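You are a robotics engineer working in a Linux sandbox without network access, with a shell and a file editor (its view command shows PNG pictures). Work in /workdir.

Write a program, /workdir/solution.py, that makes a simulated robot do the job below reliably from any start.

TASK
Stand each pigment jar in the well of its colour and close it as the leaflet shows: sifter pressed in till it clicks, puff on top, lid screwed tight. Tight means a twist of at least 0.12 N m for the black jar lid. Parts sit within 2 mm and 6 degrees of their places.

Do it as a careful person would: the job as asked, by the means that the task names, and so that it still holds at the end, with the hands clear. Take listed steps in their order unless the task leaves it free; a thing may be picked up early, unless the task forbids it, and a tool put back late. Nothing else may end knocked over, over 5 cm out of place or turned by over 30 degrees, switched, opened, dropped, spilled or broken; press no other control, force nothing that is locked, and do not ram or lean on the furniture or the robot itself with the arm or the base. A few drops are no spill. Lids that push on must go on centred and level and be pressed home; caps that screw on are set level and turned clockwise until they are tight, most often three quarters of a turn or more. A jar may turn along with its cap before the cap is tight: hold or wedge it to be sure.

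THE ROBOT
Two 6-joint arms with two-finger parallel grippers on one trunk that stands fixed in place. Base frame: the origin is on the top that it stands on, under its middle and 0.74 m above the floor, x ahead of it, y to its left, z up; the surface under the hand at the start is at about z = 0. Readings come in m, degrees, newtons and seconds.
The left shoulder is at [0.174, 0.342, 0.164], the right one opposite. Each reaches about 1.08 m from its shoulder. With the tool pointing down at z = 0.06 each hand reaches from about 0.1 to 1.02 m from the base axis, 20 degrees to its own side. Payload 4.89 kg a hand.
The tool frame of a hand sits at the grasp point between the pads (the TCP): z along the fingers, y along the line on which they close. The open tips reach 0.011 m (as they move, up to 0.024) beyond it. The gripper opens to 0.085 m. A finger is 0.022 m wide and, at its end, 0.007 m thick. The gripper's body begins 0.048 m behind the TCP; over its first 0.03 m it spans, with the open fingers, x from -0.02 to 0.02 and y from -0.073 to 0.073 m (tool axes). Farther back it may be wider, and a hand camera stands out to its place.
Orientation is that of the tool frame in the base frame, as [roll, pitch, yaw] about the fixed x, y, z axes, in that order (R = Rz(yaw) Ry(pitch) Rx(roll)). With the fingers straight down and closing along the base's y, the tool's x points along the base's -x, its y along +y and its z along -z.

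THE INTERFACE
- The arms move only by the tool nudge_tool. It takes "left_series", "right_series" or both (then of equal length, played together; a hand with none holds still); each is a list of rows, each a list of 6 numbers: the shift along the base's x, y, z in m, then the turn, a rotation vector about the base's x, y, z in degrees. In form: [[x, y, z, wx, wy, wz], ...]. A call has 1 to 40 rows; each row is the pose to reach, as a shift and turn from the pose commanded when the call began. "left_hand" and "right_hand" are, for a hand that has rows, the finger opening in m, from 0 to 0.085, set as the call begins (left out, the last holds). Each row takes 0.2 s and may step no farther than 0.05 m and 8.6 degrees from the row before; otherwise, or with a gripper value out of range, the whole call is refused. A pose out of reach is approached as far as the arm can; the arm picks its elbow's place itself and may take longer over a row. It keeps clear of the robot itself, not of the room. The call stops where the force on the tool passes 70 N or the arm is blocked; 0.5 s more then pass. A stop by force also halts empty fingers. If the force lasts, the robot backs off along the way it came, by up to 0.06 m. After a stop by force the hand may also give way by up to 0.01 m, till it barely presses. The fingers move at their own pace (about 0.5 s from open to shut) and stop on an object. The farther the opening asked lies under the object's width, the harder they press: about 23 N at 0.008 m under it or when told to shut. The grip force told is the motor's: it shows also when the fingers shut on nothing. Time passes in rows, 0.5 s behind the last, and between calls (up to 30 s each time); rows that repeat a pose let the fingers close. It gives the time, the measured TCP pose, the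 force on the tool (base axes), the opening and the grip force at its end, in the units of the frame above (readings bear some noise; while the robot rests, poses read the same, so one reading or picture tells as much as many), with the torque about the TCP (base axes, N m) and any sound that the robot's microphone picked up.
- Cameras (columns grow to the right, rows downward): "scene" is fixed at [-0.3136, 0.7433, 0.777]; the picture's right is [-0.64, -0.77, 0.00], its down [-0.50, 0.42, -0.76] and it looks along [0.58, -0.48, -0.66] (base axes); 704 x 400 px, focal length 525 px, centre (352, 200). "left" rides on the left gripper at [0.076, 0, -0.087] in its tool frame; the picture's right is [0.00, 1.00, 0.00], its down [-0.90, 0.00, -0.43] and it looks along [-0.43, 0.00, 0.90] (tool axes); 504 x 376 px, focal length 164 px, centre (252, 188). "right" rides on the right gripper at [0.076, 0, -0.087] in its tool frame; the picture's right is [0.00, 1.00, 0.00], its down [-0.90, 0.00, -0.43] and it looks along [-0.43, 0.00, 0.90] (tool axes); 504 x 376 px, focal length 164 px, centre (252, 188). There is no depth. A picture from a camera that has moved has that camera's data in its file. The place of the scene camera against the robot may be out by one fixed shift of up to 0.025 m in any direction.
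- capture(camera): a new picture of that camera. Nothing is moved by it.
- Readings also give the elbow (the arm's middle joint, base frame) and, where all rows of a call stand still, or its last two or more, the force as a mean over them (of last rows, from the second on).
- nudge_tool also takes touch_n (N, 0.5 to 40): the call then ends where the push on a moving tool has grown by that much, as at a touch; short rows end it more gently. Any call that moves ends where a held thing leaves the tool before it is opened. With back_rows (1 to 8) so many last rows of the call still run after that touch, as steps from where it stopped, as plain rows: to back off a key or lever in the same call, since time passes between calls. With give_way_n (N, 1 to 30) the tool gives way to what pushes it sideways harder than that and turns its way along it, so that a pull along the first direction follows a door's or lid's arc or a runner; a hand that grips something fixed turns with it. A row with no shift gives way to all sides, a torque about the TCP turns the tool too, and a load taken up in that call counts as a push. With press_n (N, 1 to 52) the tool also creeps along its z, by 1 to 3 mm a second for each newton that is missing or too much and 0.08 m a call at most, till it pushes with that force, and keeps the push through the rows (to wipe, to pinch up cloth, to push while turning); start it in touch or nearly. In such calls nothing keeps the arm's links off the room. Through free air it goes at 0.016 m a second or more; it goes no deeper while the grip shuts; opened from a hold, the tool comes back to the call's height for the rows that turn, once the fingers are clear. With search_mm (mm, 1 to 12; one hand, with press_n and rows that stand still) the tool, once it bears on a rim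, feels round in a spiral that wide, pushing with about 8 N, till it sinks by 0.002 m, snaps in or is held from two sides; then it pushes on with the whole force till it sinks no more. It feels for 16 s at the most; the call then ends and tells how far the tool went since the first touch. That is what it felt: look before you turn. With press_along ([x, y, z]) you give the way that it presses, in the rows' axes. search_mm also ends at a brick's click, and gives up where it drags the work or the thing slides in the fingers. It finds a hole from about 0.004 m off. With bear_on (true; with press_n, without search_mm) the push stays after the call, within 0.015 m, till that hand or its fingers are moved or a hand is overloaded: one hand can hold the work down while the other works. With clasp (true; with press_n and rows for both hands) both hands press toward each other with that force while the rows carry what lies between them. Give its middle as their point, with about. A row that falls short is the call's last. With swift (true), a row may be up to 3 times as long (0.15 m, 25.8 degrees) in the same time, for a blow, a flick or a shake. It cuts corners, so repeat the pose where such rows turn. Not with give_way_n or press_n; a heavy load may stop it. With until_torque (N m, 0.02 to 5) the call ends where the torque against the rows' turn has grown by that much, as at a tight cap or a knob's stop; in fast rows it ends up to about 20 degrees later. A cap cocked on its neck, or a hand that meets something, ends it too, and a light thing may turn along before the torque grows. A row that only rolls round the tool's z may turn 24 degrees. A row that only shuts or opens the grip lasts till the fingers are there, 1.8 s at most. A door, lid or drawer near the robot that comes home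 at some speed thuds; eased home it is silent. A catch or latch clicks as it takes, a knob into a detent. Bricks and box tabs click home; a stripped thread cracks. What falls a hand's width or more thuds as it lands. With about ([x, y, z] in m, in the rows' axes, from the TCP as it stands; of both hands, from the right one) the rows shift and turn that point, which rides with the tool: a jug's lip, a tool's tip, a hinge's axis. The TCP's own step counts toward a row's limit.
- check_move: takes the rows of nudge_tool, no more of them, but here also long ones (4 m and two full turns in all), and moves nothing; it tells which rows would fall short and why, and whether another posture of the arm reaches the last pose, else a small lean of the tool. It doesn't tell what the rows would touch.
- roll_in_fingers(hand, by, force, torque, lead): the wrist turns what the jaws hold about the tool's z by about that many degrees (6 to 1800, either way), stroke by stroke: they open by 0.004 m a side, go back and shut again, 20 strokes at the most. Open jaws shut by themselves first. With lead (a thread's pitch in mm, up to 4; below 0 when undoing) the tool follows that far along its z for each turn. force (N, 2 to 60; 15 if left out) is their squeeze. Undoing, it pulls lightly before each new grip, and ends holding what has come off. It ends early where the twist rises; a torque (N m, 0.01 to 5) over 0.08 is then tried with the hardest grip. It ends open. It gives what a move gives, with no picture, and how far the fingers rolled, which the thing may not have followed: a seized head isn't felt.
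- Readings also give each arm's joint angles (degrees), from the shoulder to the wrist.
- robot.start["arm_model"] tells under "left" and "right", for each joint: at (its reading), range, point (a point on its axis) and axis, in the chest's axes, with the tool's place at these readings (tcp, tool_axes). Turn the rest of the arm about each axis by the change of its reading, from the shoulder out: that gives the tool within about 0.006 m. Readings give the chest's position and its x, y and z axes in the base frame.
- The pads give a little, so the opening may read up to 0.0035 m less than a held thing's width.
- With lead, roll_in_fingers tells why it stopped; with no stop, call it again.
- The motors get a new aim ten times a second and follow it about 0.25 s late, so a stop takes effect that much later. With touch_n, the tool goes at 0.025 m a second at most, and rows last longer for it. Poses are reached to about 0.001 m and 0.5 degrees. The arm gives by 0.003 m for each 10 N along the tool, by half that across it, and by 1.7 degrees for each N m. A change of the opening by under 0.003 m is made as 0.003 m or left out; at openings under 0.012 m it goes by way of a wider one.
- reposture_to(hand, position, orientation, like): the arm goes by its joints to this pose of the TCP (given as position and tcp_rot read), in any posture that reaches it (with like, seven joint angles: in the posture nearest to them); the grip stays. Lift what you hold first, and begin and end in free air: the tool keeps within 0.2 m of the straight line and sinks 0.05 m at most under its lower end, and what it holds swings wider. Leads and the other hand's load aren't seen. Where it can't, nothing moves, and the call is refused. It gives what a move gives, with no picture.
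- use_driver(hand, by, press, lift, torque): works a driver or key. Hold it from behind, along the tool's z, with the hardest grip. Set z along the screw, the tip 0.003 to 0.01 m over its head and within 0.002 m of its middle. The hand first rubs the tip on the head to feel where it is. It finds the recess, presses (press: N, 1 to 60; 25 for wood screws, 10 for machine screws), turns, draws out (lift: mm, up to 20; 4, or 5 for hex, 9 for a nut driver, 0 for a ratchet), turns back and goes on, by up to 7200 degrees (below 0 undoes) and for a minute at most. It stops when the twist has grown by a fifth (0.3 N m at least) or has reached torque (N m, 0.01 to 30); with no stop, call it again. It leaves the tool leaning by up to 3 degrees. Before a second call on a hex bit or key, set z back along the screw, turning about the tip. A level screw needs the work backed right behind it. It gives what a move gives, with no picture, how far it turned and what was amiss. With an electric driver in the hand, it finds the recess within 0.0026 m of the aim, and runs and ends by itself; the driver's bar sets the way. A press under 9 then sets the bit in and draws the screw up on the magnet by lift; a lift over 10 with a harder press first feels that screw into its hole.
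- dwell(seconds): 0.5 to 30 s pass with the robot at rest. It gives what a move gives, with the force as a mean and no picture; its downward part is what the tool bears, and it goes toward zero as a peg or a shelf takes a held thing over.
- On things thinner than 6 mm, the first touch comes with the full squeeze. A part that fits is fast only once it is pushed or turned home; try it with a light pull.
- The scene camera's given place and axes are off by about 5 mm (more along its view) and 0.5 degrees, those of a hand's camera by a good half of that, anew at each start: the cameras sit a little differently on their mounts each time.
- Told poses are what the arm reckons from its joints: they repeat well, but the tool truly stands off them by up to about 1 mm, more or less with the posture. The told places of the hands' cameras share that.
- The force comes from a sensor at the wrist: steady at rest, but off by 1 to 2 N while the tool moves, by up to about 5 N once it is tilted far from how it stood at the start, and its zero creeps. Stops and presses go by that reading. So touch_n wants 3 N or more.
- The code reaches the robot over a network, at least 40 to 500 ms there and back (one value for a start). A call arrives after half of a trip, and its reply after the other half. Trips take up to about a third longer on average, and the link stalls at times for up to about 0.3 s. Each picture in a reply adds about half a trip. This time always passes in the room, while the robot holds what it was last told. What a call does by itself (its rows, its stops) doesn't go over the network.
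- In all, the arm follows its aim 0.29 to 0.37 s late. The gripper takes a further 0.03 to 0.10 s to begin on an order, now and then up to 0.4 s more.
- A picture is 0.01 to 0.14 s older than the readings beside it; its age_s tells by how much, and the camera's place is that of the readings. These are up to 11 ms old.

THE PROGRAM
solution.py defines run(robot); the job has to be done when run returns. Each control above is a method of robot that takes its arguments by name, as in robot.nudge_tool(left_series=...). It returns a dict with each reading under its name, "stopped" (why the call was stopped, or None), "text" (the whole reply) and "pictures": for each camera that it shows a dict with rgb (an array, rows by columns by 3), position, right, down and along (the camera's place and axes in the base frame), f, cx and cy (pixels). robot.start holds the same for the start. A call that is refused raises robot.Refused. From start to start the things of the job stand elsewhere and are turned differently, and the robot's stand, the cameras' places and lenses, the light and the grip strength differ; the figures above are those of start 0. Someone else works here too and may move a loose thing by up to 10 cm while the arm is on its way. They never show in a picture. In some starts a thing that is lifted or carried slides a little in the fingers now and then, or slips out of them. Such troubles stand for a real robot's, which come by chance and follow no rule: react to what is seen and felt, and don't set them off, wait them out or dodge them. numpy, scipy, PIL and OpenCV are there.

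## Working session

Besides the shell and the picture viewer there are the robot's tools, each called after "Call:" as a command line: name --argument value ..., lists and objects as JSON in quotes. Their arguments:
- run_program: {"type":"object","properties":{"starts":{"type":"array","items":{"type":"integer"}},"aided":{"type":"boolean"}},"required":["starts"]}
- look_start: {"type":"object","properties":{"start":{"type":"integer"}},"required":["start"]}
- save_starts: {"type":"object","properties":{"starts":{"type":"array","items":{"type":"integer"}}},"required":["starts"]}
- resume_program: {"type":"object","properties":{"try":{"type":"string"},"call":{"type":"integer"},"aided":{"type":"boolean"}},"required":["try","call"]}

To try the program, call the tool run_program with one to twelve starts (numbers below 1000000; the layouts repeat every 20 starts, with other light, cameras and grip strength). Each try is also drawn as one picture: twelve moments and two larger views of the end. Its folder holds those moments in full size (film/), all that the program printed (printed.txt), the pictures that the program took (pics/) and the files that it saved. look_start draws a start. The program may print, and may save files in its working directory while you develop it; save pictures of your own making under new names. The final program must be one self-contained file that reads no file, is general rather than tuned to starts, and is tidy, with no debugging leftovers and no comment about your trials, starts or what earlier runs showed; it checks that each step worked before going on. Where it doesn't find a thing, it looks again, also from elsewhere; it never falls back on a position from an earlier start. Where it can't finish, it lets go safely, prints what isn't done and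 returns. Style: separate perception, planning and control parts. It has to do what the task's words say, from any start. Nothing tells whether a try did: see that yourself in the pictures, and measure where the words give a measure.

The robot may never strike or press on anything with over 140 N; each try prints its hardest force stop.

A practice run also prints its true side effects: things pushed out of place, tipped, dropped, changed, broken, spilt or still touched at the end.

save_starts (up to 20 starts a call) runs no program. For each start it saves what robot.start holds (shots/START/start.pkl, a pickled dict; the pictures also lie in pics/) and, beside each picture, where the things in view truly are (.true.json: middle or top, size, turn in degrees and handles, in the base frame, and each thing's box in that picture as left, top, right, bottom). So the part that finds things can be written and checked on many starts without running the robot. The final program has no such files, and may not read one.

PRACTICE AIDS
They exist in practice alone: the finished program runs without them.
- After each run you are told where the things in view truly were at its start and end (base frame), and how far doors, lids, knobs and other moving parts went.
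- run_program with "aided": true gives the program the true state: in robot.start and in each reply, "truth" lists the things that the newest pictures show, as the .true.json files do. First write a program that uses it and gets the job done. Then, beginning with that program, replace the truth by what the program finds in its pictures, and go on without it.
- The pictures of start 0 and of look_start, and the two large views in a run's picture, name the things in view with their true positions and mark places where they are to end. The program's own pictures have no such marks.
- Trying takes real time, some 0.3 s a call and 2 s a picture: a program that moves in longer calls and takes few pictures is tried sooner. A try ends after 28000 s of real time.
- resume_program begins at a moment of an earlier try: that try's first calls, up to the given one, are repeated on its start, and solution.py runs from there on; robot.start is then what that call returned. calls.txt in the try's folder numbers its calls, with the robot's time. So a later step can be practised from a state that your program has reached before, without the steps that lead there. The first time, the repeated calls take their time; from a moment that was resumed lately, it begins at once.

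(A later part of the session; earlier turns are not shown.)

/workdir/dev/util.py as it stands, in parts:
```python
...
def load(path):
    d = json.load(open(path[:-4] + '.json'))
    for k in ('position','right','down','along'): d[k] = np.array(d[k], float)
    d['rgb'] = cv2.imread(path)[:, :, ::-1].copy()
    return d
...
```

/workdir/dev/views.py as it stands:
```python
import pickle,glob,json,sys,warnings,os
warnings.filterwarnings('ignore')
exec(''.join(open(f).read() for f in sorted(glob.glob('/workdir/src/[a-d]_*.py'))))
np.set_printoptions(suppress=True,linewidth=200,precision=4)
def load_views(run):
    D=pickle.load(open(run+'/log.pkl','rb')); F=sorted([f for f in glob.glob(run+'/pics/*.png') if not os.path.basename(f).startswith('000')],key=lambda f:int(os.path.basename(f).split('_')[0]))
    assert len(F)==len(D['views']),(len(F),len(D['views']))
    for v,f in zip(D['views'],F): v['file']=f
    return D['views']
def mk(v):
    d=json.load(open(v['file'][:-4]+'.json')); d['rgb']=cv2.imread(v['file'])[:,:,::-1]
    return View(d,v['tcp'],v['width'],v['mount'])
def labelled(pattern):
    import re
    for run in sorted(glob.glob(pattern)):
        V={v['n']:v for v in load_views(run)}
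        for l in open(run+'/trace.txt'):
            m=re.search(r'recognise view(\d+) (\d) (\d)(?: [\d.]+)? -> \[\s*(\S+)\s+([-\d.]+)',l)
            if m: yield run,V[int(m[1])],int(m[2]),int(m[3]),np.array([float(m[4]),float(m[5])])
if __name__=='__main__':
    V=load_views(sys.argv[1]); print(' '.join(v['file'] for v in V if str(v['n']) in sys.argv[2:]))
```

```bash
cd /workdir; cat src/f_job.py
```

```text
# ======================================================================================
# The job
# ======================================================================================

EMPTY, JAR_IN, SIFTER_ON, SIFTER_IN, PUFF_ON, LID_ON, LID_TIGHT = range(7)
STEP_NAMES = ("not in its well", "no sifter", "sifter not pressed in", "no puff", "no lid", "lid not tight")
STACK_TOPS = (0.032, 0.038, 0.0435, 0.0435, 0.047, 0.056, 0.056)
BROUGHT = {JAR_IN: JAR, SIFTER_ON: SIFTER, PUFF_ON: PUFF, LID_ON: LID}
TOPMOST = {JAR_IN: (JAR, JAR.seat), SIFTER_ON: (SIFTER, SIFTER.seat), SIFTER_IN: (SIFTER, SIFTER_HOME),
           LID_ON: (LID, LID.seat), LID_TIGHT: (LID, LID_HOME)}
PASSES = ((JAR_IN,), (SIFTER_ON, SIFTER_IN), (PUFF_ON,), (LID_ON, LID_TIGHT))
ATTEMPTS = 8
IN_PLACE = 0.0025       # how far off its axis a seated part may seem
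MOST_SLIDE = 0.009      # how far a part may have slid up between the fingers
TIGHT = 0.24            # N m, twice what is asked for
THREAD_TURN = 1070.0    # from a lid that rests on the neck to one that is down


@dataclass
class Load:
    """A part in the fingers: its foot in the tool's frame, and the pose that it was taken in."""
    part: Part
    offset: np.ndarray
    taken: Pose

    def pose_for(self, foot, like):
        return replace(like, tcp=foot - like.axes @ self.offset)


class Job:
    def __init__(self, robot):
        self.hands = [Hand(robot, side) for side in ("right", "left")]
        self.hand = None
        self.load = None
        self.scene = Scene()
        self.searches = 0
        self.in_doubt = False     # whether the well at hand may be otherwise than last seen
        self.failed_grasps = []
        self.failed_stances = []
        self.lid_turns = [0.0] * len(WELLS)
        self.reasons = {}

    # ---- the order of work ----

    def run(self):
        self.get_ready()
        for stages in (*PASSES, sum(PASSES, ())):   # the last pass takes up what is left undone
            for well, stage in product(range(len(WELLS)), stages):
                if self.scene.progress[well] == stage - 1:
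                    self.advance(well, stage)

    def advance(self, well, stage):
        """Brings a well to the next stage, trying again after a setback."""
        step = {SIFTER_IN: self.press, LID_TIGHT: self.screw}.get(stage, self.bring)
        self.failed_grasps, self.failed_stances = [], []
        self.in_doubt = well in self.reasons
        for _ in range(ATTEMPTS):
            try:
                if not (self.in_doubt and self.take_stock(well, stage)):
                    step(well)
                self.scene.progress[well] = stage
                self.reasons.pop(well, None)
                return
            except Setback as setback:
                self.reasons[well] = str(setback)
                self.let_go()
                if isinstance(setback, DeadEnd):
                    return

    def let_go(self):
        """Puts back what the hand holds, opens it and lifts it clear."""
        load, self.load = self.load, None
        if not self.hand:
            return
        with suppress(Setback):
            if load and self.hand.hold_force:
                self.put_back(load)
        with suppress(Setback):
            self.hand.release(min(0.085, float(self.hand.read("width")) + FINGER_ROOM))
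            self.hand.rise(0.11)

    def finish(self):
        """Leaves the hands clear and tells what is not done."""
        self.let_go()
        with suppress(Setback):
            self.rest()
        names = self.scene.block.colours if self.scene.block else list(HUES)
        for well, progress in enumerate(self.scene.progress):
            if progress < LID_TIGHT:
                print(f"Not done: {names[well]} jar, {STEP_NAMES[progress]} ({self.reasons.get(well, 'not begun')}).")
        if min(self.scene.progress) == LID_TIGHT:
            print("All five jars stand in their wells, closed tight.")

    # ---- the two arms ----

    def get_ready(self):
        """Clears the table of both arms, then lets each calibrate its camera and look over its tray."""
        for self.hand in self.hands:
            x, y, z = self.hand.pose.tcp
            self.hand.travel(replace(self.hand.pose, tcp=np.array([min(x, 0.40), y, max(z, 0.25)])))
            self.rest()
        for hand in list(self.hands):
            self.use(hand)
            if self.calibrate_camera():
                self.survey(hand.arm.lookouts()[0])
            else:
                self.hands.remove(hand)
        if not self.hands:
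            raise Setback("no camera could be calibrated on the block")

    def rest(self):
        if self.hand:
            self.hand.rise(0.12)
            self.hand.travel(*self.hand.arm.way_to_rest(), opening=0.085)
            self.hand = None

    def use(self, hand):
        if hand is not self.hand:
            self.rest()
            self.hand = hand
            hand.travel(*hand.arm.way_to_rest()[-2::-1])

    def choose(self, options):
        """Takes up the arm with the cheapest option within its reach; options(arm) lists (cost, poses...)."""
        lists = {hand: sorted(options(hand.arm), key=lambda option: option[0]) for hand in self.hands}
        for hand in sorted(self.hands, key=lambda hand: lists[hand][0][0] + 0.6 * (hand is not self.hand)):
            for cost, *poses in lists[hand][:24]:
                if cost < 14:
                    self.use(hand)
                    way = [stop for pose in poses for stop in (pose.shifted(UP * 0.05), pose, pose.shifted(UP * 0.05))]
                    if hand.reaches(way):
                        return poses
        raise Setback("neither arm can get there")

    def stand_over(self, well, height, leans=(0,)):
        """Takes up an arm that can hold its TCP at that height over a well. Gives the pose."""
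        point = lifted(self.scene.axes[well], height)
        pose, = self.choose(lambda arm: self.scene.stances(arm, point, self.failed_stances, leans))
        self.failed_stances.append(pose.yaw)
        return pose

    def cruising(self, pose, kind):
        """The pose at the height at which a part in the fingers clears everything on the table."""
        top = STACK_TOPS[min(LID_TIGHT, max(self.scene.progress) + 1)]
        height = grasp_pose(kind, UP * (top + 0.016), pose.yaw, pose.lean).tcp[2]
        return replace(pose, tcp=lifted(pose.tcp, height))

    # ---- looking ----

    def look_from(self, pose, opening=None):
        self.hand.travel(pose, opening=opening)
        return self.hand.look()

    def look_down(self, pose, kind, point, opening=None, unlike=None):
        """Looks at a point from as nearly above it as is safe, with the hand turned as in pose."""
        high = self.cruising(pose, kind)
        self.hand.rise(high.tcp[2])
        sights = self.scene.sights(self.hand.arm, high, point, unlike)[:12]
        return self.look_from(next((sight for sight in sights if self.hand.reaches([sight])), high), opening)

    def survey(self, pose):
        view = self.look_from(pose, 0.085)
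        self.scene.update(view, WORK_AREA)
        return view

    def lookouts(self):
        """The arm's lookouts, with the hand turned otherwise from one search to the next."""
        self.searches += 1
        return self.hand.arm.lookouts((25, 0, -25)[self.searches % 3])

    def refit_block(self, view):
        """Takes the block's place from the view. Tells whether the view shows it."""
        fit = find_block(view, self.scene.block)
        if fit:
            self.scene.set_block(fit[0])
        return bool(fit)

    def seek_block(self):
        """Looks for the block, from one place after another."""
        own, *others = self.lookouts()
        self.hand.rise(0.11)
        if not any(self.hand.reaches([pose]) and self.refit_block(self.look_from(pose, 0.085))
                   for pose in (*others, own)):
            raise Setback("the block was not found")

    def calibrate_camera(self):
        """Finds how the hand's camera sits on its mount, from views of the block. Tells whether it did."""
        for _ in range(3):
            with suppress(Setback):
                self.seek_block()
                views = [self.look_from(pose) for pose in self.scene.calibration_poses(self.hand.arm)
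                         if self.hand.reaches([pose])]
                sightings = [(view, fit) for view in views if (fit := find_block(view, self.scene.block))]
                if len(sightings) >= 5:
                    mount, block, misfit = calibrate(sightings)
                    if misfit < 0.0005:
                        self.hand.mount = mount
                        self.scene.set_block(block)
                        return True
        return False

    def seek_part(self, kind, well):
        """The loose part of a kind that suits a well and lies nearest; where none is known, both arms look."""
        def known():
            return [part for part in self.scene.loose if part.kind is kind and self.scene.block.suits(well, part)]

        for hand in sorted(self.hands, key=lambda hand: (hand.arm.side == "left") != (kind in (JAR, SIFTER))):
            if not known():
                self.use(hand)
                hand.rise(0.11)
                for pose in self.lookouts():
                    if not known() and hand.reaches([pose]):
                        self.scene.add_strays(self.survey(pose), kind)
        if not known():
            raise DeadEnd(f"no loose {kind.name} was found")
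        return min(known(), key=lambda part: apart(part.foot, self.scene.axes[well]))

    def recognise(self, view, well, stage, leeway):
        """The axis of a well if the view shows the well at that stage and about where it was, else None."""
        expected = self.scene.axes[well]
        if stage == EMPTY:
            axis = self.scene.axes[well] if self.refit_block(view) else None
        elif stage == PUFF_ON:
            axis = find_padded_neck(view, expected)
        else:
            kind, height = TOPMOST[stage]
            part = find_near(view, kind, lifted(expected, height))
            axis = part.foot[:2] if part and self.scene.block.suits(well, part, 5.0) else None
        return axis if axis is not None and apart(axis, expected) < leeway else None

    def inspect(self, well, stage, pose, opening=None, leeway=0.006):
        """Looks down on a well, checks that it is at that stage and where it was, and gives its axis."""
        kind = self.load.part.kind if self.load else SIFTER
        self.in_doubt = True
        view = self.look_down(pose, kind, lifted(self.scene.axes[well], STACK_TOPS[stage]), opening)
        axis = self.recognise(view, well, stage, leeway)
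        if axis is None:
            self.failed_stances.append(pose.yaw)
            raise Setback("the well does not look as it should")
        self.scene.axes[well] = axis
        return axis

    def take_stock(self, well, stage):
        """After a setback: finds the block anew, and any stray part. Tells whether a part brought is in its place."""
        self.use(self.hand or self.hands[0])
        self.seek_block()
        pose = self.stand_over(well, 0.08, (0, 10, 20))
        view = self.look_down(pose, LID, lifted(self.scene.axes[well], STACK_TOPS[stage]), 0.06)
        self.refit_block(view)
        if stage in BROUGHT:
            kind, axis = BROUGHT[stage], self.scene.axes[well]
            self.scene.update(view, WORK_AREA)
            if self.recognise(view, well, stage, IN_PLACE) is not None:
                self.scene.forget(axis)
                return True
            self.scene.add_strays(view, kind)
            askew = find_near(view, kind, lifted(axis, kind.seat + 0.004), 0.018)
            if askew:
                self.scene.add(askew)
            elif self.recognise(view, well, stage - 1, IN_PLACE) is None:
                raise Setback("the well does not look as it should")
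        self.in_doubt = False
        return False

    # ---- carrying a part ----

    def bring(self, well):
        """Fetches the next part for a well and sets it into its place."""
        stage = self.scene.progress[well]
        kind = BROUGHT[stage + 1]
        part = self.seek_part(kind, well)
        self.scene.forget(part.foot)
        seat = Part(kind, lifted(self.scene.axes[well], kind.seat), self.scene.block.yaw)
        pick, place = self.choose(
            lambda arm: self.scene.transfers(arm, part, seat, self.failed_grasps, self.failed_stances))
        self.take(*self.approach(part, pick))
        axis = self.inspect(well, stage, place)
        if kind is JAR:
            place = replace(place, yaw=place.yaw + wrap(self.scene.block.yaw - place.yaw, 90))
        self.set_down(lifted(axis, kind.seat), place, STACK_TOPS[stage] if stage else BLOCK_TOP)
        self.inspect(well, stage + 1, place, leeway=IN_PLACE)

    def approach(self, part, pick):
        """Brings the open fingers over a part and measures it from two sides. Gives it and the grasp."""
        kind, scene = part.kind, self.scene
        clearance = UP * (max(0.04, part.foot[2] + kind.height + 0.012) - part.foot[2] - kind.bite)
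        far = self.look_down(pick, kind, part.foot + UP * kind.mark, kind.width + FINGER_ROOM, pick.shifted(clearance))
        scene.update(far, around(part.foot, 0.11))
        seen = find_near(far, kind, part.foot)
        if not seen or seen.colour != part.colour or abs(wrap(seen.yaw - part.yaw, 90)) > 10:
            raise Setback(f"the {kind.name} was moved")
        yaw = pick.yaw + (wrap(seen.yaw - pick.yaw, 90) if kind is JAR else 0)
        grasp = grasp_pose(kind, seen.foot, yaw, pick.lean)
        if scene.crowding(grasp, seen) > 0.002 and not self.failed_grasps:
            self.failed_grasps.append(yaw)
            raise Setback(f"something is in the way of the {kind.name}")

        above = grasp.shifted(clearance)
        self.hand.travel(self.cruising(above, kind), above)
        near = self.hand.look()
        again = find_near(near, kind, seen.foot)
        foot = again and triangulate(kind, (far, seen.foot), (near, again.foot))
        if not again or not -0.003 < foot[2] < part.foot[2] + 0.008:
            scene.forget(seen.foot)
            raise Setback(f"the {kind.name} was moved")
        return replace(seen, foot=foot), grasp_pose(kind, foot, yaw, pick.lean)

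    def take(self, part, grasp):
        """Sinks over a part, grips it and lifts it."""
        hand = self.hand
        hand.travel(replace(grasp, tcp=lifted(grasp.tcp, hand.height)))
        if hand.lower(grasp.tcp[2], 0.003) and hand.height > grasp.tcp[2] + 0.003:
            self.failed_grasps.append(grasp.yaw)
            raise Setback(f"the fingers met something beside the {part.kind.name}")
        hand.grip(part.kind)
        offset = hand.rotation.inv().apply(part.foot - hand.read("position")) * [1, 0, 1]
        self.load, self.in_doubt = Load(part, offset, grasp), True
        self.scene.forget(part.foot)
        hand.rise(self.cruising(grasp, part.kind).tcp[2])

    def set_down(self, seat, place, rim):
        """Lowers the load past a rim at that height onto its seat, and lets go.

        A touch too high up means that the part has slid down in the fingers or stands on the rim.
        """
        hand, kind = self.hand, self.load.part.kind
        above = self.load.pose_for(lifted(seat, rim + 0.010), place)
        hand.travel(self.cruising(above, kind), above)
        goal = self.load.pose_for(seat, place).tcp[2]
        corner = np.interp(place.lean, [0, 15], [0.0, 0.002])   # leaning fingers touch down sooner
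        bears = hand.lower(goal - MOST_SLIDE, 0.0012, kind.push, slack=MOST_SLIDE + corner + 0.002)
        if not bears or hand.height > goal + corner + kind.play:
            raise Setback(f"the {kind.name} did not go into its place")
        hand.release(kind.width + FINGER_ROOM)
        self.load = None

    def put_back(self, load):
        """Stands a load where it was taken from, or failing that, on whatever lies beneath."""
        hand, back = self.hand, load.pose_for(load.part.foot, load.taken)
        with suppress(Setback):
            high = self.cruising(back, load.part.kind)
            hand.rise(high.tcp[2])
            hand.travel(high, back.shifted(UP * 0.02))
            self.scene.add(load.part)
        if hand.hold_force:
            hand.lower(back.tcp[2] - 0.012, 0.0015, slack=0.014)

    # ---- closing a jar ----

    def press(self, well):
        """Presses the sifter in with the shut fingers till it clicks."""
        top = SIFTER.seat + SIFTER.height + tip_reach(0.0)
        pose = self.stand_over(well, top)
        pose = replace(pose, tcp=lifted(self.inspect(well, SIFTER_ON, pose, 0.0), top))
        hand = self.hand
        hand.travel(self.cruising(pose, SIFTER), pose.shifted(UP * 0.005))
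        hand.sounds = ""
        for force in (22.0, 34.0):
            bears = hand.lower(top - 0.018, 0.0015, force, slack=0.02)
            sunk = top - hand.height
            hand.rise(top + 0.008)
            if "snap" in hand.sounds or "click" in hand.sounds:
                return
        if not (bears and 0.0005 < sunk < 0.003):
            raise Setback("the sifter did not click")

    def screw(self, well):
        """Turns the lid down, stroke by stroke, till it is tight."""
        def grip_pose(yaw):
            down = LID_PITCH * np.clip(self.lid_turns[well], 0, THREAD_TURN) / 360
            return grasp_pose(LID, lifted(axis, LID.seat - down), yaw, 0)

        axis = self.scene.axes[well]
        pose = self.stand_over(well, grip_pose(0).tcp[2])
        axis = self.inspect(well, LID_ON if self.lid_turns[well] < THREAD_TURN / 2 else LID_TIGHT, pose,
                            LID.width + FINGER_ROOM)
        hand = self.hand
        first, last = self.scene.sweep(hand.arm, pose)
        hand.travel(self.cruising(grip_pose(first), LID), grip_pose(first).shifted(UP * 0.018))
        if hand.lower(grip_pose(first).tcp[2], 0.003):
            raise Setback("the fingers met something beside the lid")
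        while True:
            angle, torque = self.stroke(first - last, THREAD_TURN - self.lid_turns[well])
            if torque >= TIGHT and self.lid_turns[well] + angle < THREAD_TURN - 200:
                hand.twist(-angle, 8.0)
                raise Setback("the lid jammed before it was down")
            self.lid_turns[well] += angle
            hand.release(LID.width + FINGER_ROOM, lift=0.0012)
            if torque >= TIGHT:
                break
            if self.lid_turns[well] > 2 * THREAD_TURN:
                raise Setback("the lid turns without getting tight")
            hand.twist(-angle, 20.0)
            hand.travel(grip_pose(first))
        self.inspect(well, LID_TIGHT, hand.pose)

    def stroke(self, span, to_go):
        """Grips the lid and turns it by span at most, slowly near the thread's end. Gives the angle and twist."""
        hand = self.hand
        zero = hand.read("torque")[2]
        hand.grip(LID)
        angle, stopped = 0.0, False
        for end, step in ((min(span, to_go - 40), 16.0), (min(span, max(to_go, 0) + 60), 3.0)):
            if not stopped and end > angle + 3:
                turn, stopped = hand.twist(end - angle, step, press_n=4.0, until_torque=0.07)
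                angle += turn
        torque = hand.read("torque")[2] - zero
        while (stopped or torque > 0.08) and torque < TIGHT and angle < span + 10:
            angle += hand.twist(float(np.interp(torque, [0.13, 0.2], [5.0, 1.2])), 2.5)[0]
            torque = hand.read("torque")[2] - zero
        return angle, torque


def run(robot):
    job = Job(robot)
    try:
        job.run()
    except Setback as setback:
        print(f"Stopped: {setback}.")
    finally:
        job.finish()
```

```bash
cd /workdir; ls runs | tail -8; cat dev/z_trace.py | head -80; cat dev/ends.py
```

```text
019_start116
019_start117
020_start118
020_start119
020_start121
020_start123
020_start125
020_start128


# ---------------- development tracing (never in the final file) ----------------
import pickle as _pickle, time as _time, functools as _ft, traceback as _tb
np.set_printoptions(suppress=True, linewidth=200, precision=4)
_T = open('trace.txt', 'w'); _LOG = []; _S = dict(n=0, t=0.0, truth=None, pics=0)
def _fmt(x):
    if isinstance(x, Pose): return 'Pose(%.4f %.4f %.4f y%.0f l%.0f)' % (*x.tcp, x.yaw, x.lean)
    if isinstance(x, Part): return '%s%s(%.4f %.4f %.4f y%.0f)' % (x.colour, x.kind.name, *x.foot, x.yaw)
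    if isinstance(x, Kind): return x.name
    if isinstance(x, View): return 'view%d' % x.n
    if isinstance(x, Block): return 'Block(%.4f %.4f y%.1f)' % (*x.centre, x.yaw)
    if isinstance(x, Hand): return x.arm.side
    if isinstance(x, (float, np.floating)): return '%.4f' % x
    if isinstance(x, (list, tuple)): return '[' + ', '.join(map(_fmt, x[:12])) + ']'
    if isinstance(x, np.ndarray) and x.size > 9: return 'arr'
    if callable(x): return 'fn'
    return str(x)
def _say(*a):
    print('%4d %6.1f' % (_S['n'], _S['t']), *[x if isinstance(x, str) else _fmt(x) for x in a], file=_T, flush=True)
class _Rec:
    def __init__(s, r): s._r = r; s.start = r.start; s.Refused = r.Refused
    def __getattr__(s, name):
        f = getattr(s._r, name)
        def g(**k):
            o = f(**k); _S['n'] += 1; _S['t'] = o.get('t', _S['t'])
            if o.get('truth'): _S['truth'] = o['truth']
            ex = [l for l in o['text'].split('\n') if not l.startswith(('left', 'right', 'chest', 't:', 'truth'))]
            if name == 'check_move':
                if 'every row' not in o['text']: _say('   CHECK', o['text'][:170].replace('\n', ' '))
            elif name != 'capture' and ex and not (len(ex) == 1 and ('changed by as much' in ex[0] or 'torque grew' in ex[0] or ex[0].startswith('mean'))): _say('   TEXT', ' | '.join(ex)[:220])
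            _LOG.append(dict(n=_S['n'], name=name, args=k, out={a: b for a, b in o.items() if a not in ('pictures', 'arm_model')}))
            return o
        return g
_VIEWS = []
_look = Hand.look
def _look2(self):
    v = _look(self); v.n = _S['n']; _S['pics'] += 1
    _VIEWS.append(dict(n=v.n, side=self.arm.side, tcp=v.tcp, mount=self.mount.copy(), width=float(self.read('width')), truth=_S['truth'], by=[f.name for f in _tb.extract_stack()[-9:-1] if f.name not in ('w', 'look_from', 'look_down')][-2:]))
    return v
Hand.look = _look2
def _wrap(owner, name, pre=False):
    f = getattr(owner, name) if owner else globals()[name]
    @_ft.wraps(f)
    def w(*a, **k):
        args = a[1:] if owner else a
        if pre: _say(name, *args)
        try: r = f(*a, **k)
        except Setback as e:
            if not getattr(e, 'told', 0): _say('!! SETBACK in', name, str(e)); e.told = 1
            raise
        if not pre: _say('  ', name, *args, '->', r)
        return r
    if owner: setattr(owner, name, w)
    else: globals()[name] = w
for _n in ('bring', 'press', 'screw', 'let_go', 'put_back', 'seek_block', 'calibrate_camera', 'take', 'set_down', 'survey'): _wrap(Job, _n, True)
for _n in ('choose', 'approach', 'recognise', 'take_stock', 'seek_part'): _wrap(Job, _n)
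_cal = calibrate
def calibrate(s):
    r = _cal(s); _say('   calibrate', len(s), r[0][:3] * 1000, r[0][3:], r[2] * 1000); return r
_wrap(Job, 'stroke')
_lower = Hand.lower
def _lower2(self, height, step, *a, **k):
    r = _lower(self, height, step, *a, **k)
    if step == 0.0012: _say('  ', 'set', r, self.height - height - MOST_SLIDE)
    return r
Hand.lower = _lower2
_run = run
def run(robot):
    t0 = _time.process_time()
    try: _run(_Rec(robot))
    except BaseException: _say(_tb.format_exc()); raise
    finally:
        _pickle.dump(dict(log=_LOG, views=_VIEWS), open('log.pkl', 'wb'))
        print('calls', _S['n'], 'pics', _S['pics'], 'robot s', round(_S['t']), 'cpu', round(_time.process_time() - t0), 'setbacks', open('trace.txt').read().count('SETBACK'))
exec(open('/workdir/dev/views.py').read().split("if __name__")[0])
for run in sorted(glob.glob(sys.argv[1])):
    D=pickle.load(open(run+'/log.pkl','rb')); last={}
    for l in D['log']:
        for t in l['out'].get('truth') or []:
            if 'pigment' in t['name'] or 'block' in t['name']: last[t['name']]=t
    b=last.pop('jar block'); B=Block(np.array(b['centre'][:2]),b['yaw'])
    print(run[5:],'block',b['centre'][:2],b['yaw'],[(k[:3],float(wrap(t['yaw']-b['yaw'],90)),round(1000*min(apart(t['centre'],B.well(i)) for i in range(5)),1),t['tilt']) for k,t in last.items()])
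```

```bash
cd /workdir; cat > /tmp/tw.py <<'E'
import pickle,glob,sys,numpy as np
for run in sorted(glob.glob(sys.argv[1])):
    D=pickle.load(open(run+'/log.pkl','rb'))['log']
    cur=[]
    for l in D:
        if l['name']!='nudge_tool': continue
        a=l['args']; side='left' if 'left_series' in a else 'right'
        rows=np.array(a[side+'_series']); o=l['out']
        if 'until_torque' in a or (cur and abs(rows[-1][5])>0.5 and side+'_hand' not in a and abs(rows[-1][5])<6):
            cur.append((rows[-1][5],o[side+'_tcp_rot'][2],o[side+'_torque'][2],bool(o['stopped']),'until_torque' in a,o[side+'_grip_force']))
        else:
            if cur and (any(c[3] for c in cur) or len(cur)>2):
                s=''
                for i,c in enumerate(cur):
                    d=0 if i==0 else (cur[i-1][1]-c[1]+180)%360-180
                    s+=' | %s%.0f(%.1f)%s %.3f'%('U' if c[4] else '',-c[0],d,'S' if c[3] else '',c[2])
                print(run[-3:],'g%.0f'%cur[0][5],s)
            cur=[]
E
python /tmp/tw.py 'runs/020_*'
```

```text
118 g42  | U190(0.0) 0.020 | U90(34.3)S 0.010 | 5(4.7) 0.130 | 4(4.4) 0.180 | 2(1.7) 0.200 | 1(1.2) 0.190 | 1(1.1) 0.210 | 1(1.2) 0.200 | 1(1.1) 0.220 | 1(1.2) 0.220 | 1(1.1) 0.220 | 1(1.2) 0.210 | 1(0.9) 0.460
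118 g42  | U190(0.0) 0.030 | U90(33.3)S 0.000 | 5(4.9) 0.120 | 5(4.8) 0.180 | 2(2.3) 0.190 | 2(1.7) 0.200 | 1(1.2) 0.200 | 1(1.1) 0.220 | 1(1.2) 0.210 | 1(1.1) 0.210 | 1(1.2) 0.200 | 1(0.9) 0.290
118 g42  | U190(0.0) 0.020 | U89(34.5)S 0.010 | 5(4.5) 0.130 | 5(5.0) 0.170 | 3(2.7) 0.200 | 1(1.2) 0.210 | 1(1.2) 0.200 | 1(1.1) 0.200 | 1(1.2) 0.210 | 1(1.3) 0.210 | 1(1.1) 0.210 | 1(0.9) 0.370
118 g41  | U190(0.0) 0.020 | U89(30.5)S 0.000 | 5(4.5) 0.100 | 5(4.9) 0.140 | 5(4.9) 0.180 | 3(2.8) 0.210 | 1(1.1) 0.210 | 1(1.2) 0.200 | 2(2.0) 0.220 | 1(1.1) 0.220 | 1(0.8) 0.460
118 g42  | U191(0.0) 0.040 | U89(32.0)S 0.000 | 5(4.5) 0.140 | 4(4.5) 0.170 | 3(2.7) 0.200 | 1(1.3) 0.200 | 1(1.2) 0.210 | 1(1.1) 0.220 | 1(1.2) 0.200 | 1(1.2) 0.210 | 1(1.2) 0.220 | 1(1.1) 0.240
119 g22  | U190(0.0) 0.050 | U90(32.7)S 0.020 | 5(4.4) 0.140 | 5(4.9) 0.190 | 3(3.2) 0.210 | 2(2.3) 0.240 | 1(1.1) 0.240 | 1(1.2) 0.230 | 1(1.5) 0.240 | 1(1.1) 0.220 | 2(1.5) 0.320
119 g22  | U190(0.0) 0.070 | U90(33.1)S 0.030 | 5(4.8) 0.160 | 5(4.8) 0.230 | 2(1.6) 0.240 | 1(1.1) 0.240 | 1(1.2) 0.240 | 1(1.2) 0.250 | 1(1.1) 0.240 | 1(1.2) 0.240 | 1(1.2) 0.250 | 1(1.2) 0.260 | 1(1.1) 0.280
119 g22  | U189(0.0) 0.080 | U91(34.1)S -0.030 | 5(4.4) 0.160 | 5(4.9) 0.220 | 3(3.4) 0.230 | 3(2.7) 0.260 | 1(1.1) 0.250 | 2(1.7) 0.250 | 2(1.8) 0.250 | 2(1.6) 0.370
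119 g22  | U190(0.0) 0.070 | U90(34.0)S 0.030 | 5(4.3) 0.180 | 4(4.4) 0.220 | 2(2.1) 0.230 | 2(1.7) 0.220 | 2(2.2) 0.260 | 1(1.3) 0.250 | 1(1.2) 0.240 | 1(1.1) 0.240 | 1(1.1) 0.390
119 g21  | U189(0.0) 0.060 | U91(31.3)S 0.050 | 5(4.3) 0.160 | 5(5.0) 0.200 | 4(4.4) 0.200 | 4(4.6) 0.250 | 2(1.7) 0.230 | 3(2.6) 0.250 | 2(1.9) 0.270 | 1(1.1) 0.290 | 1(1.1) 0.300
121 g41  | U189(0.0) 0.050 | U91(35.8)S 0.000 | 5(4.6) 0.170 | 3(3.3) 0.190 | 2(2.3) 0.200 | 2(1.7) 0.210 | 1(1.1) 0.220 | 1(1.4) 0.220 | 1(1.2) 0.230 | 1(1.1) 0.240 | 1(1.2) 0.230 | 1(0.6) 0.520
121 g40  | U190(0.0) 0.030 | U90(29.5)S 0.000 | 5(4.6) 0.120 | 5(5.1) 0.140 | 5(4.9) 0.210 | 2(1.9) 0.200 | 2(2.2) 0.240 | 1(1.2) 0.220 | 1(1.3) 0.210 | 2(1.6) 0.200 | 2(1.6) 0.600
121 g41  | U189(0.0) 0.020 | U91(33.4)S 0.010 | 5(4.6) 0.150 | 4(4.3) 0.180 | 3(2.9) 0.190 | 2(2.1) 0.210 | 1(1.3) 0.200 | 2(1.6) 0.220 | 1(1.2) 0.220 | 1(1.1) 0.210 | 1(1.2) 0.510
121 g41  | U189(0.0) 0.060 | U90(33.8)S -0.010 | 5(4.7) 0.150 | 4(4.4) 0.200 | 2(1.8) 0.180 | 3(2.8) 0.230 | 1(1.2) 0.210 | 1(1.2) 0.230 | 1(1.1) 0.230 | 1(1.2) 0.230 | 1(1.0) 0.280
121 g41  | U190(0.0) 0.010 | U89(28.3)S 0.000 | 5(4.8) 0.130 | 5(5.1) 0.150 | 4(3.7) 0.180 | 2(2.3) 0.180 | 2(2.3) 0.200 | 1(1.1) 0.220 | 1(1.2) 0.200 | 1(1.1) 0.220 | 1(1.1) 0.220 | 1(1.2) 0.230 | 1(0.7) 0.450
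123 g44  | U189(0.0) 0.030 | U91(36.3)S 0.000 | 5(4.7) 0.170 | 3(3.5) 0.190 | 2(2.3) 0.200 | 2(1.6) 0.200 | 2(1.7) 0.190 | 2(2.3) 0.220 | 1(1.0) 0.330
123 g44  | U190(0.0) 0.040 | U90(38.0)S -0.010 | 5(4.5) 0.150 | 4(3.7) 0.180 | 2(2.3) 0.200 | 1(1.1) 0.210 | 1(1.2) 0.220 | 1(1.3) 0.200 | 1(1.2) 0.210 | 1(1.1) 0.210 | 1(0.9) 0.380
123 g44  | U189(0.0) 0.030 | U91(32.7)S -0.010 | 5(4.9) 0.110 | 5(4.7) 0.160 | 3(3.0) 0.170 | 2(2.3) 0.200 | 1(1.1) 0.200 | 1(1.2) 0.220 | 1(1.1) 0.200 | 1(1.2) 0.210 | 1(1.3) 0.180 | 2(1.1) 0.470
123 g44  | U190(0.0) 0.020 | U90(32.1)S 0.000 | 5(5.0) 0.130 | 4(4.2) 0.160 | 3(2.7) 0.180 | 2(1.7) 0.190 | 1(1.1) 0.180 | 2(1.7) 0.210 | 1(1.3) 0.200 | 1(1.3) 0.210 | 1(1.2) 0.210 | 1(1.1) 0.190 | 1(0.7) 0.480
123 g44  | U190(0.0) 0.040 | U90(33.7)S -0.010 | 5(4.7) 0.140 | 4(3.9) 0.170 | 2(2.4) 0.190 | 1(1.2) 0.190 | 1(0.9) 0.200 | 1(1.2) 0.200 | 1(1.1) 0.200 | 1(1.2) 0.210 | 1(1.4) 0.220 | 1(1.1) 0.200 | 1(1.2) 0.210 | 1(0.7) 0.430
125 g44  | U190(0.0) 0.010 | U90(33.7)S -0.050 | 5(4.5) 0.100 | 5(5.1) 0.140 | 3(2.7) 0.160 | 2(1.9) 0.190 | 1(1.2) 0.180 | 1(1.1) 0.180 | 1(1.2) 0.190 | 1(1.1) 0.180 | 1(1.4) 0.190 | 1(0.7) 0.430
125 g44  | U189(0.0) -0.030 | U91(28.2)S -0.030 | 5(4.5) 0.050 | 5(5.0) 0.090 | 5(4.9) 0.110 | 4(4.5) 0.160 | 2(1.6) 0.180 | 1(1.4) 0.180 | 1(1.2) 0.180 | 1(1.2) 0.180 | 1(1.1) 0.180 | 1(0.9) 0.360
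125 g44  | U190(0.0) 0.010 | U90(34.0)S -0.020 | 5(4.6) 0.120 | 5(4.7) 0.150 | 3(3.4) 0.200 | 1(1.2) 0.200 | 1(1.1) 0.190 | 1(1.2) 0.200 | 1(1.2) 0.210 | 1(1.1) 0.230
125 g44  | U189(0.0) -0.010 | U91(32.2)S -0.020 | 5(4.9) 0.090 | 5(4.9) 0.120 | 5(4.9) 0.160 | 3(3.3) 0.200 | 1(1.1) 0.190 | 2(1.8) 0.200 | 1(1.2) 0.200 | 1(1.0) 0.260
125 g44  | U190(0.0) 0.010 | U90(35.3)S 0.000 | 5(4.6) 0.110 | 5(4.7) 0.150 | 3(2.8) 0.170 | 2(1.7) 0.190 | 1(1.1) 0.190 | 1(1.2) 0.180 | 1(1.4) 0.180 | 1(1.2) 0.170 | 2(1.4) 0.340
128 g27  | U189(0.0) 0.040 | U91(34.0)S 0.000 | 5(4.8) 0.130 | 5(4.8) 0.220 | 1(1.2) 0.200 | 2(2.3) 0.210 | 2(1.7) 0.190 | 3(2.8) 0.220 | 1(1.2) 0.220 | 1(1.0) 0.270
128 g27  | U189(0.0) 0.020 | U91(29.9)S -0.050 | 5(4.3) 0.100 | 5(5.2) 0.130 | 4(4.2) 0.160 | 3(2.7) 0.190 | 1(1.1) 0.210 | 1(1.2) 0.230
128 g27  | U189(0.0) 0.020 | U90(31.3)S -0.010 | 5(4.7) 0.110 | 5(4.9) 0.160 | 4(4.0) 0.210 | 1(1.2) 0.210 | 1(1.1) 0.220 | 1(1.2) 0.200 | 2(1.6) 0.210 | 1(1.2) 0.210 | 1(1.1) 0.210 | 1(1.2) 0.220 | 1(1.4) 0.190 | 2(2.3) 0.190 | 2(2.1) 0.340
128 g27  | U189(0.0) 0.050 | U91(39.0)S -0.010 | 5(4.6) 0.180 | 3(3.0) 0.190 | 2(2.3) 0.200 | 2(1.3) 0.200 | 2(2.0) 0.210 | 1(1.3) 0.190 | 2(2.1) 0.330
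128 g27  | U189(0.0) 0.020 | U91(29.2)S 0.000 | 5(4.4) 0.110 | 5(4.9) 0.160 | 3(3.4) 0.180 | 2(2.2) 0.190 | 2(1.7) 0.220 | 1(1.3) 0.210 | 1(1.2) 0.220 | 1(1.1) 0.230 | 1(1.2) 0.220 | 1(1.1) 0.220 | 1(1.3) 0.250
```

```bash
cd /workdir; ls runs/020_start121; cat runs/020_start121/printed.txt; ls
```

```text
calls.txt
film
film.png
log.pkl
pics
printed.txt
solution.py
trace.txt
All five jars stand in their wells, closed tight.
calls 717 pics 116 robot s 1323 cpu 63 setbacks 0
__pycache__
dev
keep
montage.py
pics
runs
shots
solution.py
src
start0
```

```bash
cd /workdir; cp -r src keep/src_020; sed -i 's/np.interp(torque, \[0.13, 0.2\], \[5.0, 1.2\])/np.interp(torque, [0.11, 0.17], [5.0, 0.8])/' src/f_job.py; grep -n "np.interp(torque" src/f_job.py; cat src/a_head.py src/b_see.py
```

```text
409:            angle += hand.twist(float(np.interp(torque, [0.11, 0.17], [5.0, 0.8])), 2.5)[0]
"""Stands five pigment jars in their wells and closes each with a sifter, a puff and a lid.

Parts: geometry (shared), perception, planning, control, and the job that joins them.
Lengths are in metres, angles in degrees, places in the robot's base frame.
"""
from contextlib import suppress
from dataclasses import dataclass, field, replace
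from functools import cached_property, partial
from itertools import product

import cv2
import numpy as np
from scipy.ndimage import gaussian_filter1d, label, map_coordinates
from scipy.optimize import least_squares, linear_sum_assignment
from scipy.spatial.transform import Rotation

# ======================================================================================
# Geometry
# ======================================================================================

UP = np.array([0.0, 0.0, 1.0])
WORK_AREA = np.array([[0.08, -0.40], [0.56, 0.70]])

TRAY_FLOOR = 0.004
PUFF_STAND = 0.008
BLOCK_TOP = 0.0193
BLOCK_HALF = np.array([0.095, 0.062])
WELL_FLOOR = 0.0102
WELLS = np.array([[-2, 1], [0, 1], [2, 1], [-1, -1], [1, -1]]) * 0.031
STRIPS = WELLS - [0.0, 0.024]
STRIP_HALF = np.array([0.0172, 0.003])
JAR_BODY = 0.016
SIFTER_HOME = 0.033
LID_HOME = 0.0285
LID_PITCH = 0.002
HUES = {"pink": 0.0, "red": 37.0, "yellow": 86.0, "teal": 211.0, "purple": 310.0}


@dataclass(frozen=True)
class Kind:
    """A sort of part: its size, and how the fingers take it."""
    name: str
    width: float
    height: float
    mark: float      # height over its foot of the mark by which it is measured
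    seat: float      # height of its foot where it is let go in the assembly
    bite: float      # height of the fingers' edge over its foot
    squeeze: float   # opening asked for to hold it
    push: float      # force with which it is set down
    play: float      # how much too high the hand may be when it touches down


JAR = Kind("jar", 0.034, 0.028, 0.028, WELL_FLOOR, 0.008, 0.020, 10.0, 0.004)
SIFTER = Kind("sifter", 0.0268, 0.009, 0.0062, 0.0345, 0.003, 0.018, 3.5, 0.003)
PUFF = Kind("puff", 0.020, 0.008, 0.007, 0.0390, 0.0022, 0.016, 3.5, 0.004)
LID = Kind("lid", 0.034, 0.0215, 0.0215, 0.0345, 0.0095, 0.020, 3.5, 0.010)   # lifted again, it takes the jar along
KINDS = (JAR, SIFTER, PUFF, LID)
FINGER_ROOM = 0.009   # how much wider than a part the fingers open round it


def unit(angle):
    """Level unit vector(s) with that heading."""
    a = np.radians(angle)
    return np.stack([np.cos(a), np.sin(a), np.zeros_like(a)], -1)


def turned(points, angle):
    """Plane points turned about the origin."""
    c, s, _ = unit(angle)
    return np.asarray(points) @ np.array([[c, s], [-s, c]])


def lifted(points, z):
    """Plane points put at height z."""
    points = np.asarray(points, float)[..., :2]
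    return np.concatenate([points, np.full(points.shape[:-1] + (1,), z)], -1)


def wrap(angle, period=360.0):
    return (angle + period / 2) % period - period / 2


def apart(a, b):
    """Level distance between two places."""
    return float(np.hypot(a[0] - b[0], a[1] - b[1]))


def around(point, reach):
    """The square area that reaches so far from a place."""
    return point[:2] + np.array([[-reach], [reach]])


@dataclass(eq=False)
class Part:
    """A part that stands upright; foot is the middle of its underside."""
    kind: Kind
    foot: np.ndarray
    yaw: float = 0.0
    colour: str = ""


@dataclass
class Block:
    centre: np.ndarray
    yaw: float
    colours: tuple = ()

    def place(self, points):
        return self.centre + turned(points, self.yaw)

    def well(self, index):
        return self.place(WELLS[index])

    def suits(self, index, part, skew=45.0):
        """Whether a part suits a well: a jar must be of its colour, and turned by no more than skew against it."""
        return part.kind is not JAR or (part.colour == self.colours[index]
                                        and abs(wrap(part.yaw - self.yaw, 90)) <= skew)

    def outside(self, points):
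        """How far places lie outside the block's outline; below 0 within it."""
        return np.max(np.abs(turned(points[..., :2] - self.centre, -self.yaw)) - BLOCK_HALF, axis=-1)


# ======================================================================================
# Perception
# ======================================================================================

CAMERA_PLACE = np.array([0.0764, 0.0, -0.087])
CAMERA_AXES = np.array([[0.0, -0.9026, -0.4305], [1.0, 0.0, 0.0], [0.0, -0.4305, 0.9026]])
OPPONENT = np.array([[1, -1, 0], [1, 1, -2]]) / np.sqrt([[2], [6]])
CLEAR_ROWS = 205       # the fingers show below this row of a hand's picture
FINGER_DEPTH = 0.118   # how far their ends lie in front of the camera


class View:
    """A hand camera's picture with the tool's place and opening when it was taken.

    mount corrects the camera's place on the hand: a shift and a turn (six numbers).
    """

    def __init__(self, picture, tcp, opening, mount):
        told = np.stack([picture["right"], picture["down"], picture["along"]], 1)
        self.tool = Rotation.from_matrix(told @ CAMERA_AXES.T).as_matrix()
        self.tcp = np.array(tcp, float)
        self.focal = picture["f"]
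        self.middle = np.array([picture["cx"], picture["cy"]]) - 0.5
        self.finger_aside = self.focal * opening / 2 / FINGER_DEPTH
        self.set_mount(mount)

        rgb = np.asarray(picture["rgb"], np.float32)[..., :3]
        top = np.log(rgb[:CLEAR_ROWS] + 8).reshape(-1, 3)
        light = top.mean(1)
        cast = np.median((top - light[:, None])[light >= np.percentile(light, 40)], 0)
        balanced = ((rgb + 8) * np.exp(-cast)).astype(np.float32)
        self.rgb = balanced + ((rgb - 240) / 10).clip(0, 1) * (balanced.max(2, keepdims=True) - balanced)  # overexposed
        logs = np.log(self.rgb)
        self.light = np.log(self.rgb @ np.float32([0.299, 0.587, 0.114]))
        self.white = logs.min(2)
        self.warm = logs[..., 0] - logs[..., 2]
        self.chroma = (logs @ OPPONENT.T).astype(np.float32)
        self.vivid = np.linalg.norm(self.chroma, axis=2)
        self.plain = np.exp(self.white - 0.5 * self.vivid)
        self.tan = np.exp(self.light + 3 * self.warm.clip(0, 0.25))

    def set_mount(self, mount):
        self.eye = self.tcp + self.tool @ (CAMERA_PLACE + mount[:3])
        self.axes = self.tool @ CAMERA_AXES @ Rotation.from_rotvec(mount[3:], degrees=True).as_matrix()

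    def project(self, points):
        seen = (points - self.eye) @ self.axes
        return self.middle + self.focal * seen[..., :2] / np.maximum(seen[..., 2:], 1e-4)

    def on_plane(self, pixels, z):
        rays = lifted((pixels - self.middle) / self.focal, 1.0) @ self.axes.T
        return self.eye + rays * (z - self.eye[2]) / rays[..., 2:]

    def sample(self, image, points):
        """The image's values at points in space; NaN outside the picture."""
        pixels = self.project(points)
        if image.ndim == 3:
            return np.stack([self.sample(image[..., i], points) for i in range(image.shape[2])], -1)
        return map_coordinates(image, [pixels[..., 1], pixels[..., 0]], order=1, cval=np.nan)

    def plan(self, image, area, z, cell):
        """The image as seen from above on the plane z; rows run along x, columns along y."""
        xs, ys = (np.arange(area[0][i], area[1][i], cell) for i in (0, 1))
        grid = lifted(np.stack(np.meshgrid(xs, ys, indexing="ij"), -1), z)
        pixels = self.project(grid).astype(np.float32)
        return cv2.remap(image, pixels[..., 0], pixels[..., 1], cv2.INTER_LINEAR, borderMode=cv2.BORDER_REPLICATE)

    def shows(self, point):
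        """Whether a place lies well inside the picture: above the fingers, between them or beside them."""
        column, row = self.project(point)
        aside = abs(column - self.middle[0]) - self.finger_aside
        lowest = CLEAR_ROWS + (70 if aside < -12 else max(0.0, 0.5 * (aside - 35)))
        return 15 < column < self.light.shape[1] - 15 and 15 < row < lowest

    def slant(self, point):
        """Level offset of the line of sight for each metre of height."""
        return (self.eye[:2] - point[:2]) / (self.eye[2] - point[2])


def hue_gaps(chroma):
    """Angles between the hue of chroma and each of the pigments' hues."""
    hue = np.degrees(np.arctan2(chroma[..., 1], chroma[..., 0]))
    return np.abs(wrap(hue[..., None] - np.array(list(HUES.values()))))


def find_edges(view, image, points, normals, reach, ridge=False):
    """Offsets along the normals to the steepest rise (or to a ridge) and how strong it is."""
    cell, pad = 0.0001, 20
    steps = cell * np.arange(-round(reach / cell) - pad, round(reach / cell) + pad + 1)
    profiles = view.sample(image, points[:, None] + steps[:, None] * normals[:, None])
    if ridge:
        response = -100 * gaussian_filter1d(profiles, 7, axis=1, order=2, truncate=2.8)
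        response += 100 * profiles * gaussian_filter1d(np.ones(99), 7, order=2, truncate=2.8)[50]
    else:
        response = 10 * gaussian_filter1d(profiles, 5, axis=1, order=1)
    response = np.nan_to_num(response[:, pad:-pad])
    best = response.argmax(1)
    inside = (best > 0) & (best < response.shape[1] - 1)
    return steps[pad:-pad][best], response.max(1) * inside


def solve_robustly(design, values, scale):
    """Linear fit that disregards stray values; gives the solution and the residuals."""
    weights = np.ones(len(values))
    for spread in scale * np.array([8, 4, 2, 1.4, 1, 1]):
        normal = design.T @ (design * weights[:, None]) + 1e-9 * np.eye(design.shape[1])
        solution = np.linalg.solve(normal, design.T @ (values * weights))
        residuals = values - design @ solution
        weights = 1 / (1 + (residuals / spread) ** 2) ** 2
    return solution, residuals


# ---- the block -----------------------------------------------------------------------

def strip_sections():
    """Cross-sections of the colour strips in the block's frame: middle, direction, half length."""
    sections = []
    for strip in STRIPS:
        sections += [(strip + [x, 0], [0.0, 1.0], STRIP_HALF[1]) for x in np.linspace(-0.014, 0.014, 15)]
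        sections += [(strip + [0, y], [1.0, 0.0], STRIP_HALF[0]) for y in np.linspace(-0.0014, 0.0014, 5)]
    return [np.array(column) for column in zip(*sections)]


SECTION_MIDDLES, SECTION_WAYS, SECTION_HALVES = strip_sections()


def fit_block(view, guess, reaches=(0.0045, 0.003, 0.0015)):
    """Fits the block to its colour strips. Gives (block, sections used, their pixels) or None."""
    block, scale = guess, 1.0
    for reach in reaches:
        middles = lifted(block.place(SECTION_MIDDLES * scale), BLOCK_TOP)
        ways = lifted(turned(SECTION_WAYS, block.yaw), 0.0)
        ends = ways * SECTION_HALVES[:, None] * scale
        (ahead, rise_a), (behind, rise_b) = (
            find_edges(view, view.plain, middles + side * ends, side * ways, reach) for side in (1, -1))
        offsets = (ahead - behind) / 2
        found = middles + ways * offsets[:, None]
        used = ((np.minimum(rise_a, rise_b) > 0.06 * np.exp(view.sample(view.light, found)))
                & (np.abs(ahead + behind + 0.0008) < 0.0022) & (view.sample(view.vivid, found) > 0.22))
        if used.sum() < 20:
            return None
        arms = middles[:, :2] - block.centre
        design = np.c_[ways[:, :2], (turned(arms, 90) * ways[:, :2]).sum(1), (arms * ways[:, :2]).sum(1)]
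        prior = np.array([[0, 0, 0, 0.01]])
        step, residuals = solve_robustly(np.r_[design[used], prior], np.r_[offsets[used], 0.01 * (1 - scale)], 0.0003)
        block = Block(block.centre + step[:2], block.yaw + np.degrees(step[2]), block.colours)
        scale += step[3]
    used[used] = np.abs(residuals[:-1]) < 0.0006
    ends_seen = (used & (SECTION_WAYS[:, 0] > 0)).reshape(len(STRIPS), -1).sum(1)
    sides_seen = (used & (SECTION_WAYS[:, 1] > 0)).reshape(len(STRIPS), -1).sum(1)
    if (ends_seen >= 2).sum() < 2 or (sides_seen >= 6).sum() < 2 or abs(scale - 1) > 0.08:
        return None
    return block, used, view.project(found[used])


def guess_blocks(view):
    """Rough poses of the block, best first: where bars of colour lie in the pattern of its strips."""
    cell = 0.002
    vivid = np.minimum(view.plan(view.vivid, WORK_AREA, BLOCK_TOP, cell), 0.45)

    def at(image, offsets, yaw):
        return np.stack([np.roll(image, -shift, (0, 1)) for shift in np.rint(turned(offsets, yaw) / cell).astype(int)])

    guesses = []
    for yaw in range(-180, 180, 2):
        line = at(vivid, [(x, 0) for x in (-0.013, -0.004, 0.004, 0.013)], yaw).mean(0)
        beside = np.maximum(at(line, [(0, -0.007)], yaw)[0], at(vivid, [(-0.023, 0), (0.023, 0)], yaw).mean(0))
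        score = at(line - beside, STRIPS, yaw).clip(-0.05).sum(0) + 0.3 * at(vivid, WELLS, yaw).sum(0)
        peak = np.unravel_index(score.argmax(), score.shape)
        guesses.append((score[peak], Block(WORK_AREA[0] + cell * np.array(peak), float(yaw))))
    return [block for _, block in sorted(guesses, key=lambda guess: -guess[0])]


def read_colours(view, block, used):
    """The colour of each well, and for how many wells the view bears it out."""
    chroma = np.nan_to_num(view.sample(view.chroma, lifted(block.place(SECTION_MIDDLES), BLOCK_TOP)))
    votes = ((hue_gaps(chroma) < 18) & used[:, None]).reshape(len(STRIPS), -1, len(HUES)).sum(1)
    colours = block.colours or tuple(list(HUES)[i] for i in linear_sum_assignment(-votes)[1])
    return colours, sum(votes[well, list(HUES).index(colour)] >= 5 for well, colour in enumerate(colours))


def find_block(view, known=None):
    """The best fit of the block in the view, as fit_block gives it, or None."""
    fit = known and fit_block(view, known)
    if fit and apart(fit[0].centre, known.centre) < 0.002:
        return fit
    fits = []
    for guess in guess_blocks(view)[:6]:
        fit = fit_block(view, replace(guess, colours=known.colours if known else ()))
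        if fit:
            fit[0].colours, borne_out = read_colours(view, *fit[:2])
            fits += [fit] if borne_out >= (3 if known else 4) else []
    return max(fits, key=lambda fit: fit[1].sum(), default=None)


def calibrate(sightings):
    """From (view, block fit) pairs of a block at rest: the camera's mount, the block, and the worst misfit."""
    def residuals(values):
        block, misfits = Block(values[6:8] / 1000, values[8]), []
        for view, (_, used, pixels) in sightings:
            view.set_mount(np.r_[values[:3] / 1000, values[3:6]])
            gaps = view.on_plane(pixels, BLOCK_TOP)[:, :2] - block.place(SECTION_MIDDLES[used])
            misfits.append(1000 * (gaps * turned(SECTION_WAYS[used], block.yaw)).sum(1))
        return misfits

    first = sightings[0][1][0]
    values = least_squares(lambda v: np.concatenate(residuals(v) + [v[:3] / 10, v[3:6]]),
                           np.r_[np.zeros(6), first.centre * 1000, first.yaw], loss="soft_l1", f_scale=0.3).x
    misfit = max(np.sqrt(np.mean(np.square(r))) for r in residuals(values)) / 1000
    return np.r_[values[:3] / 1000, values[3:6]], replace(first, centre=values[6:8] / 1000, yaw=values[8]), misfit
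```

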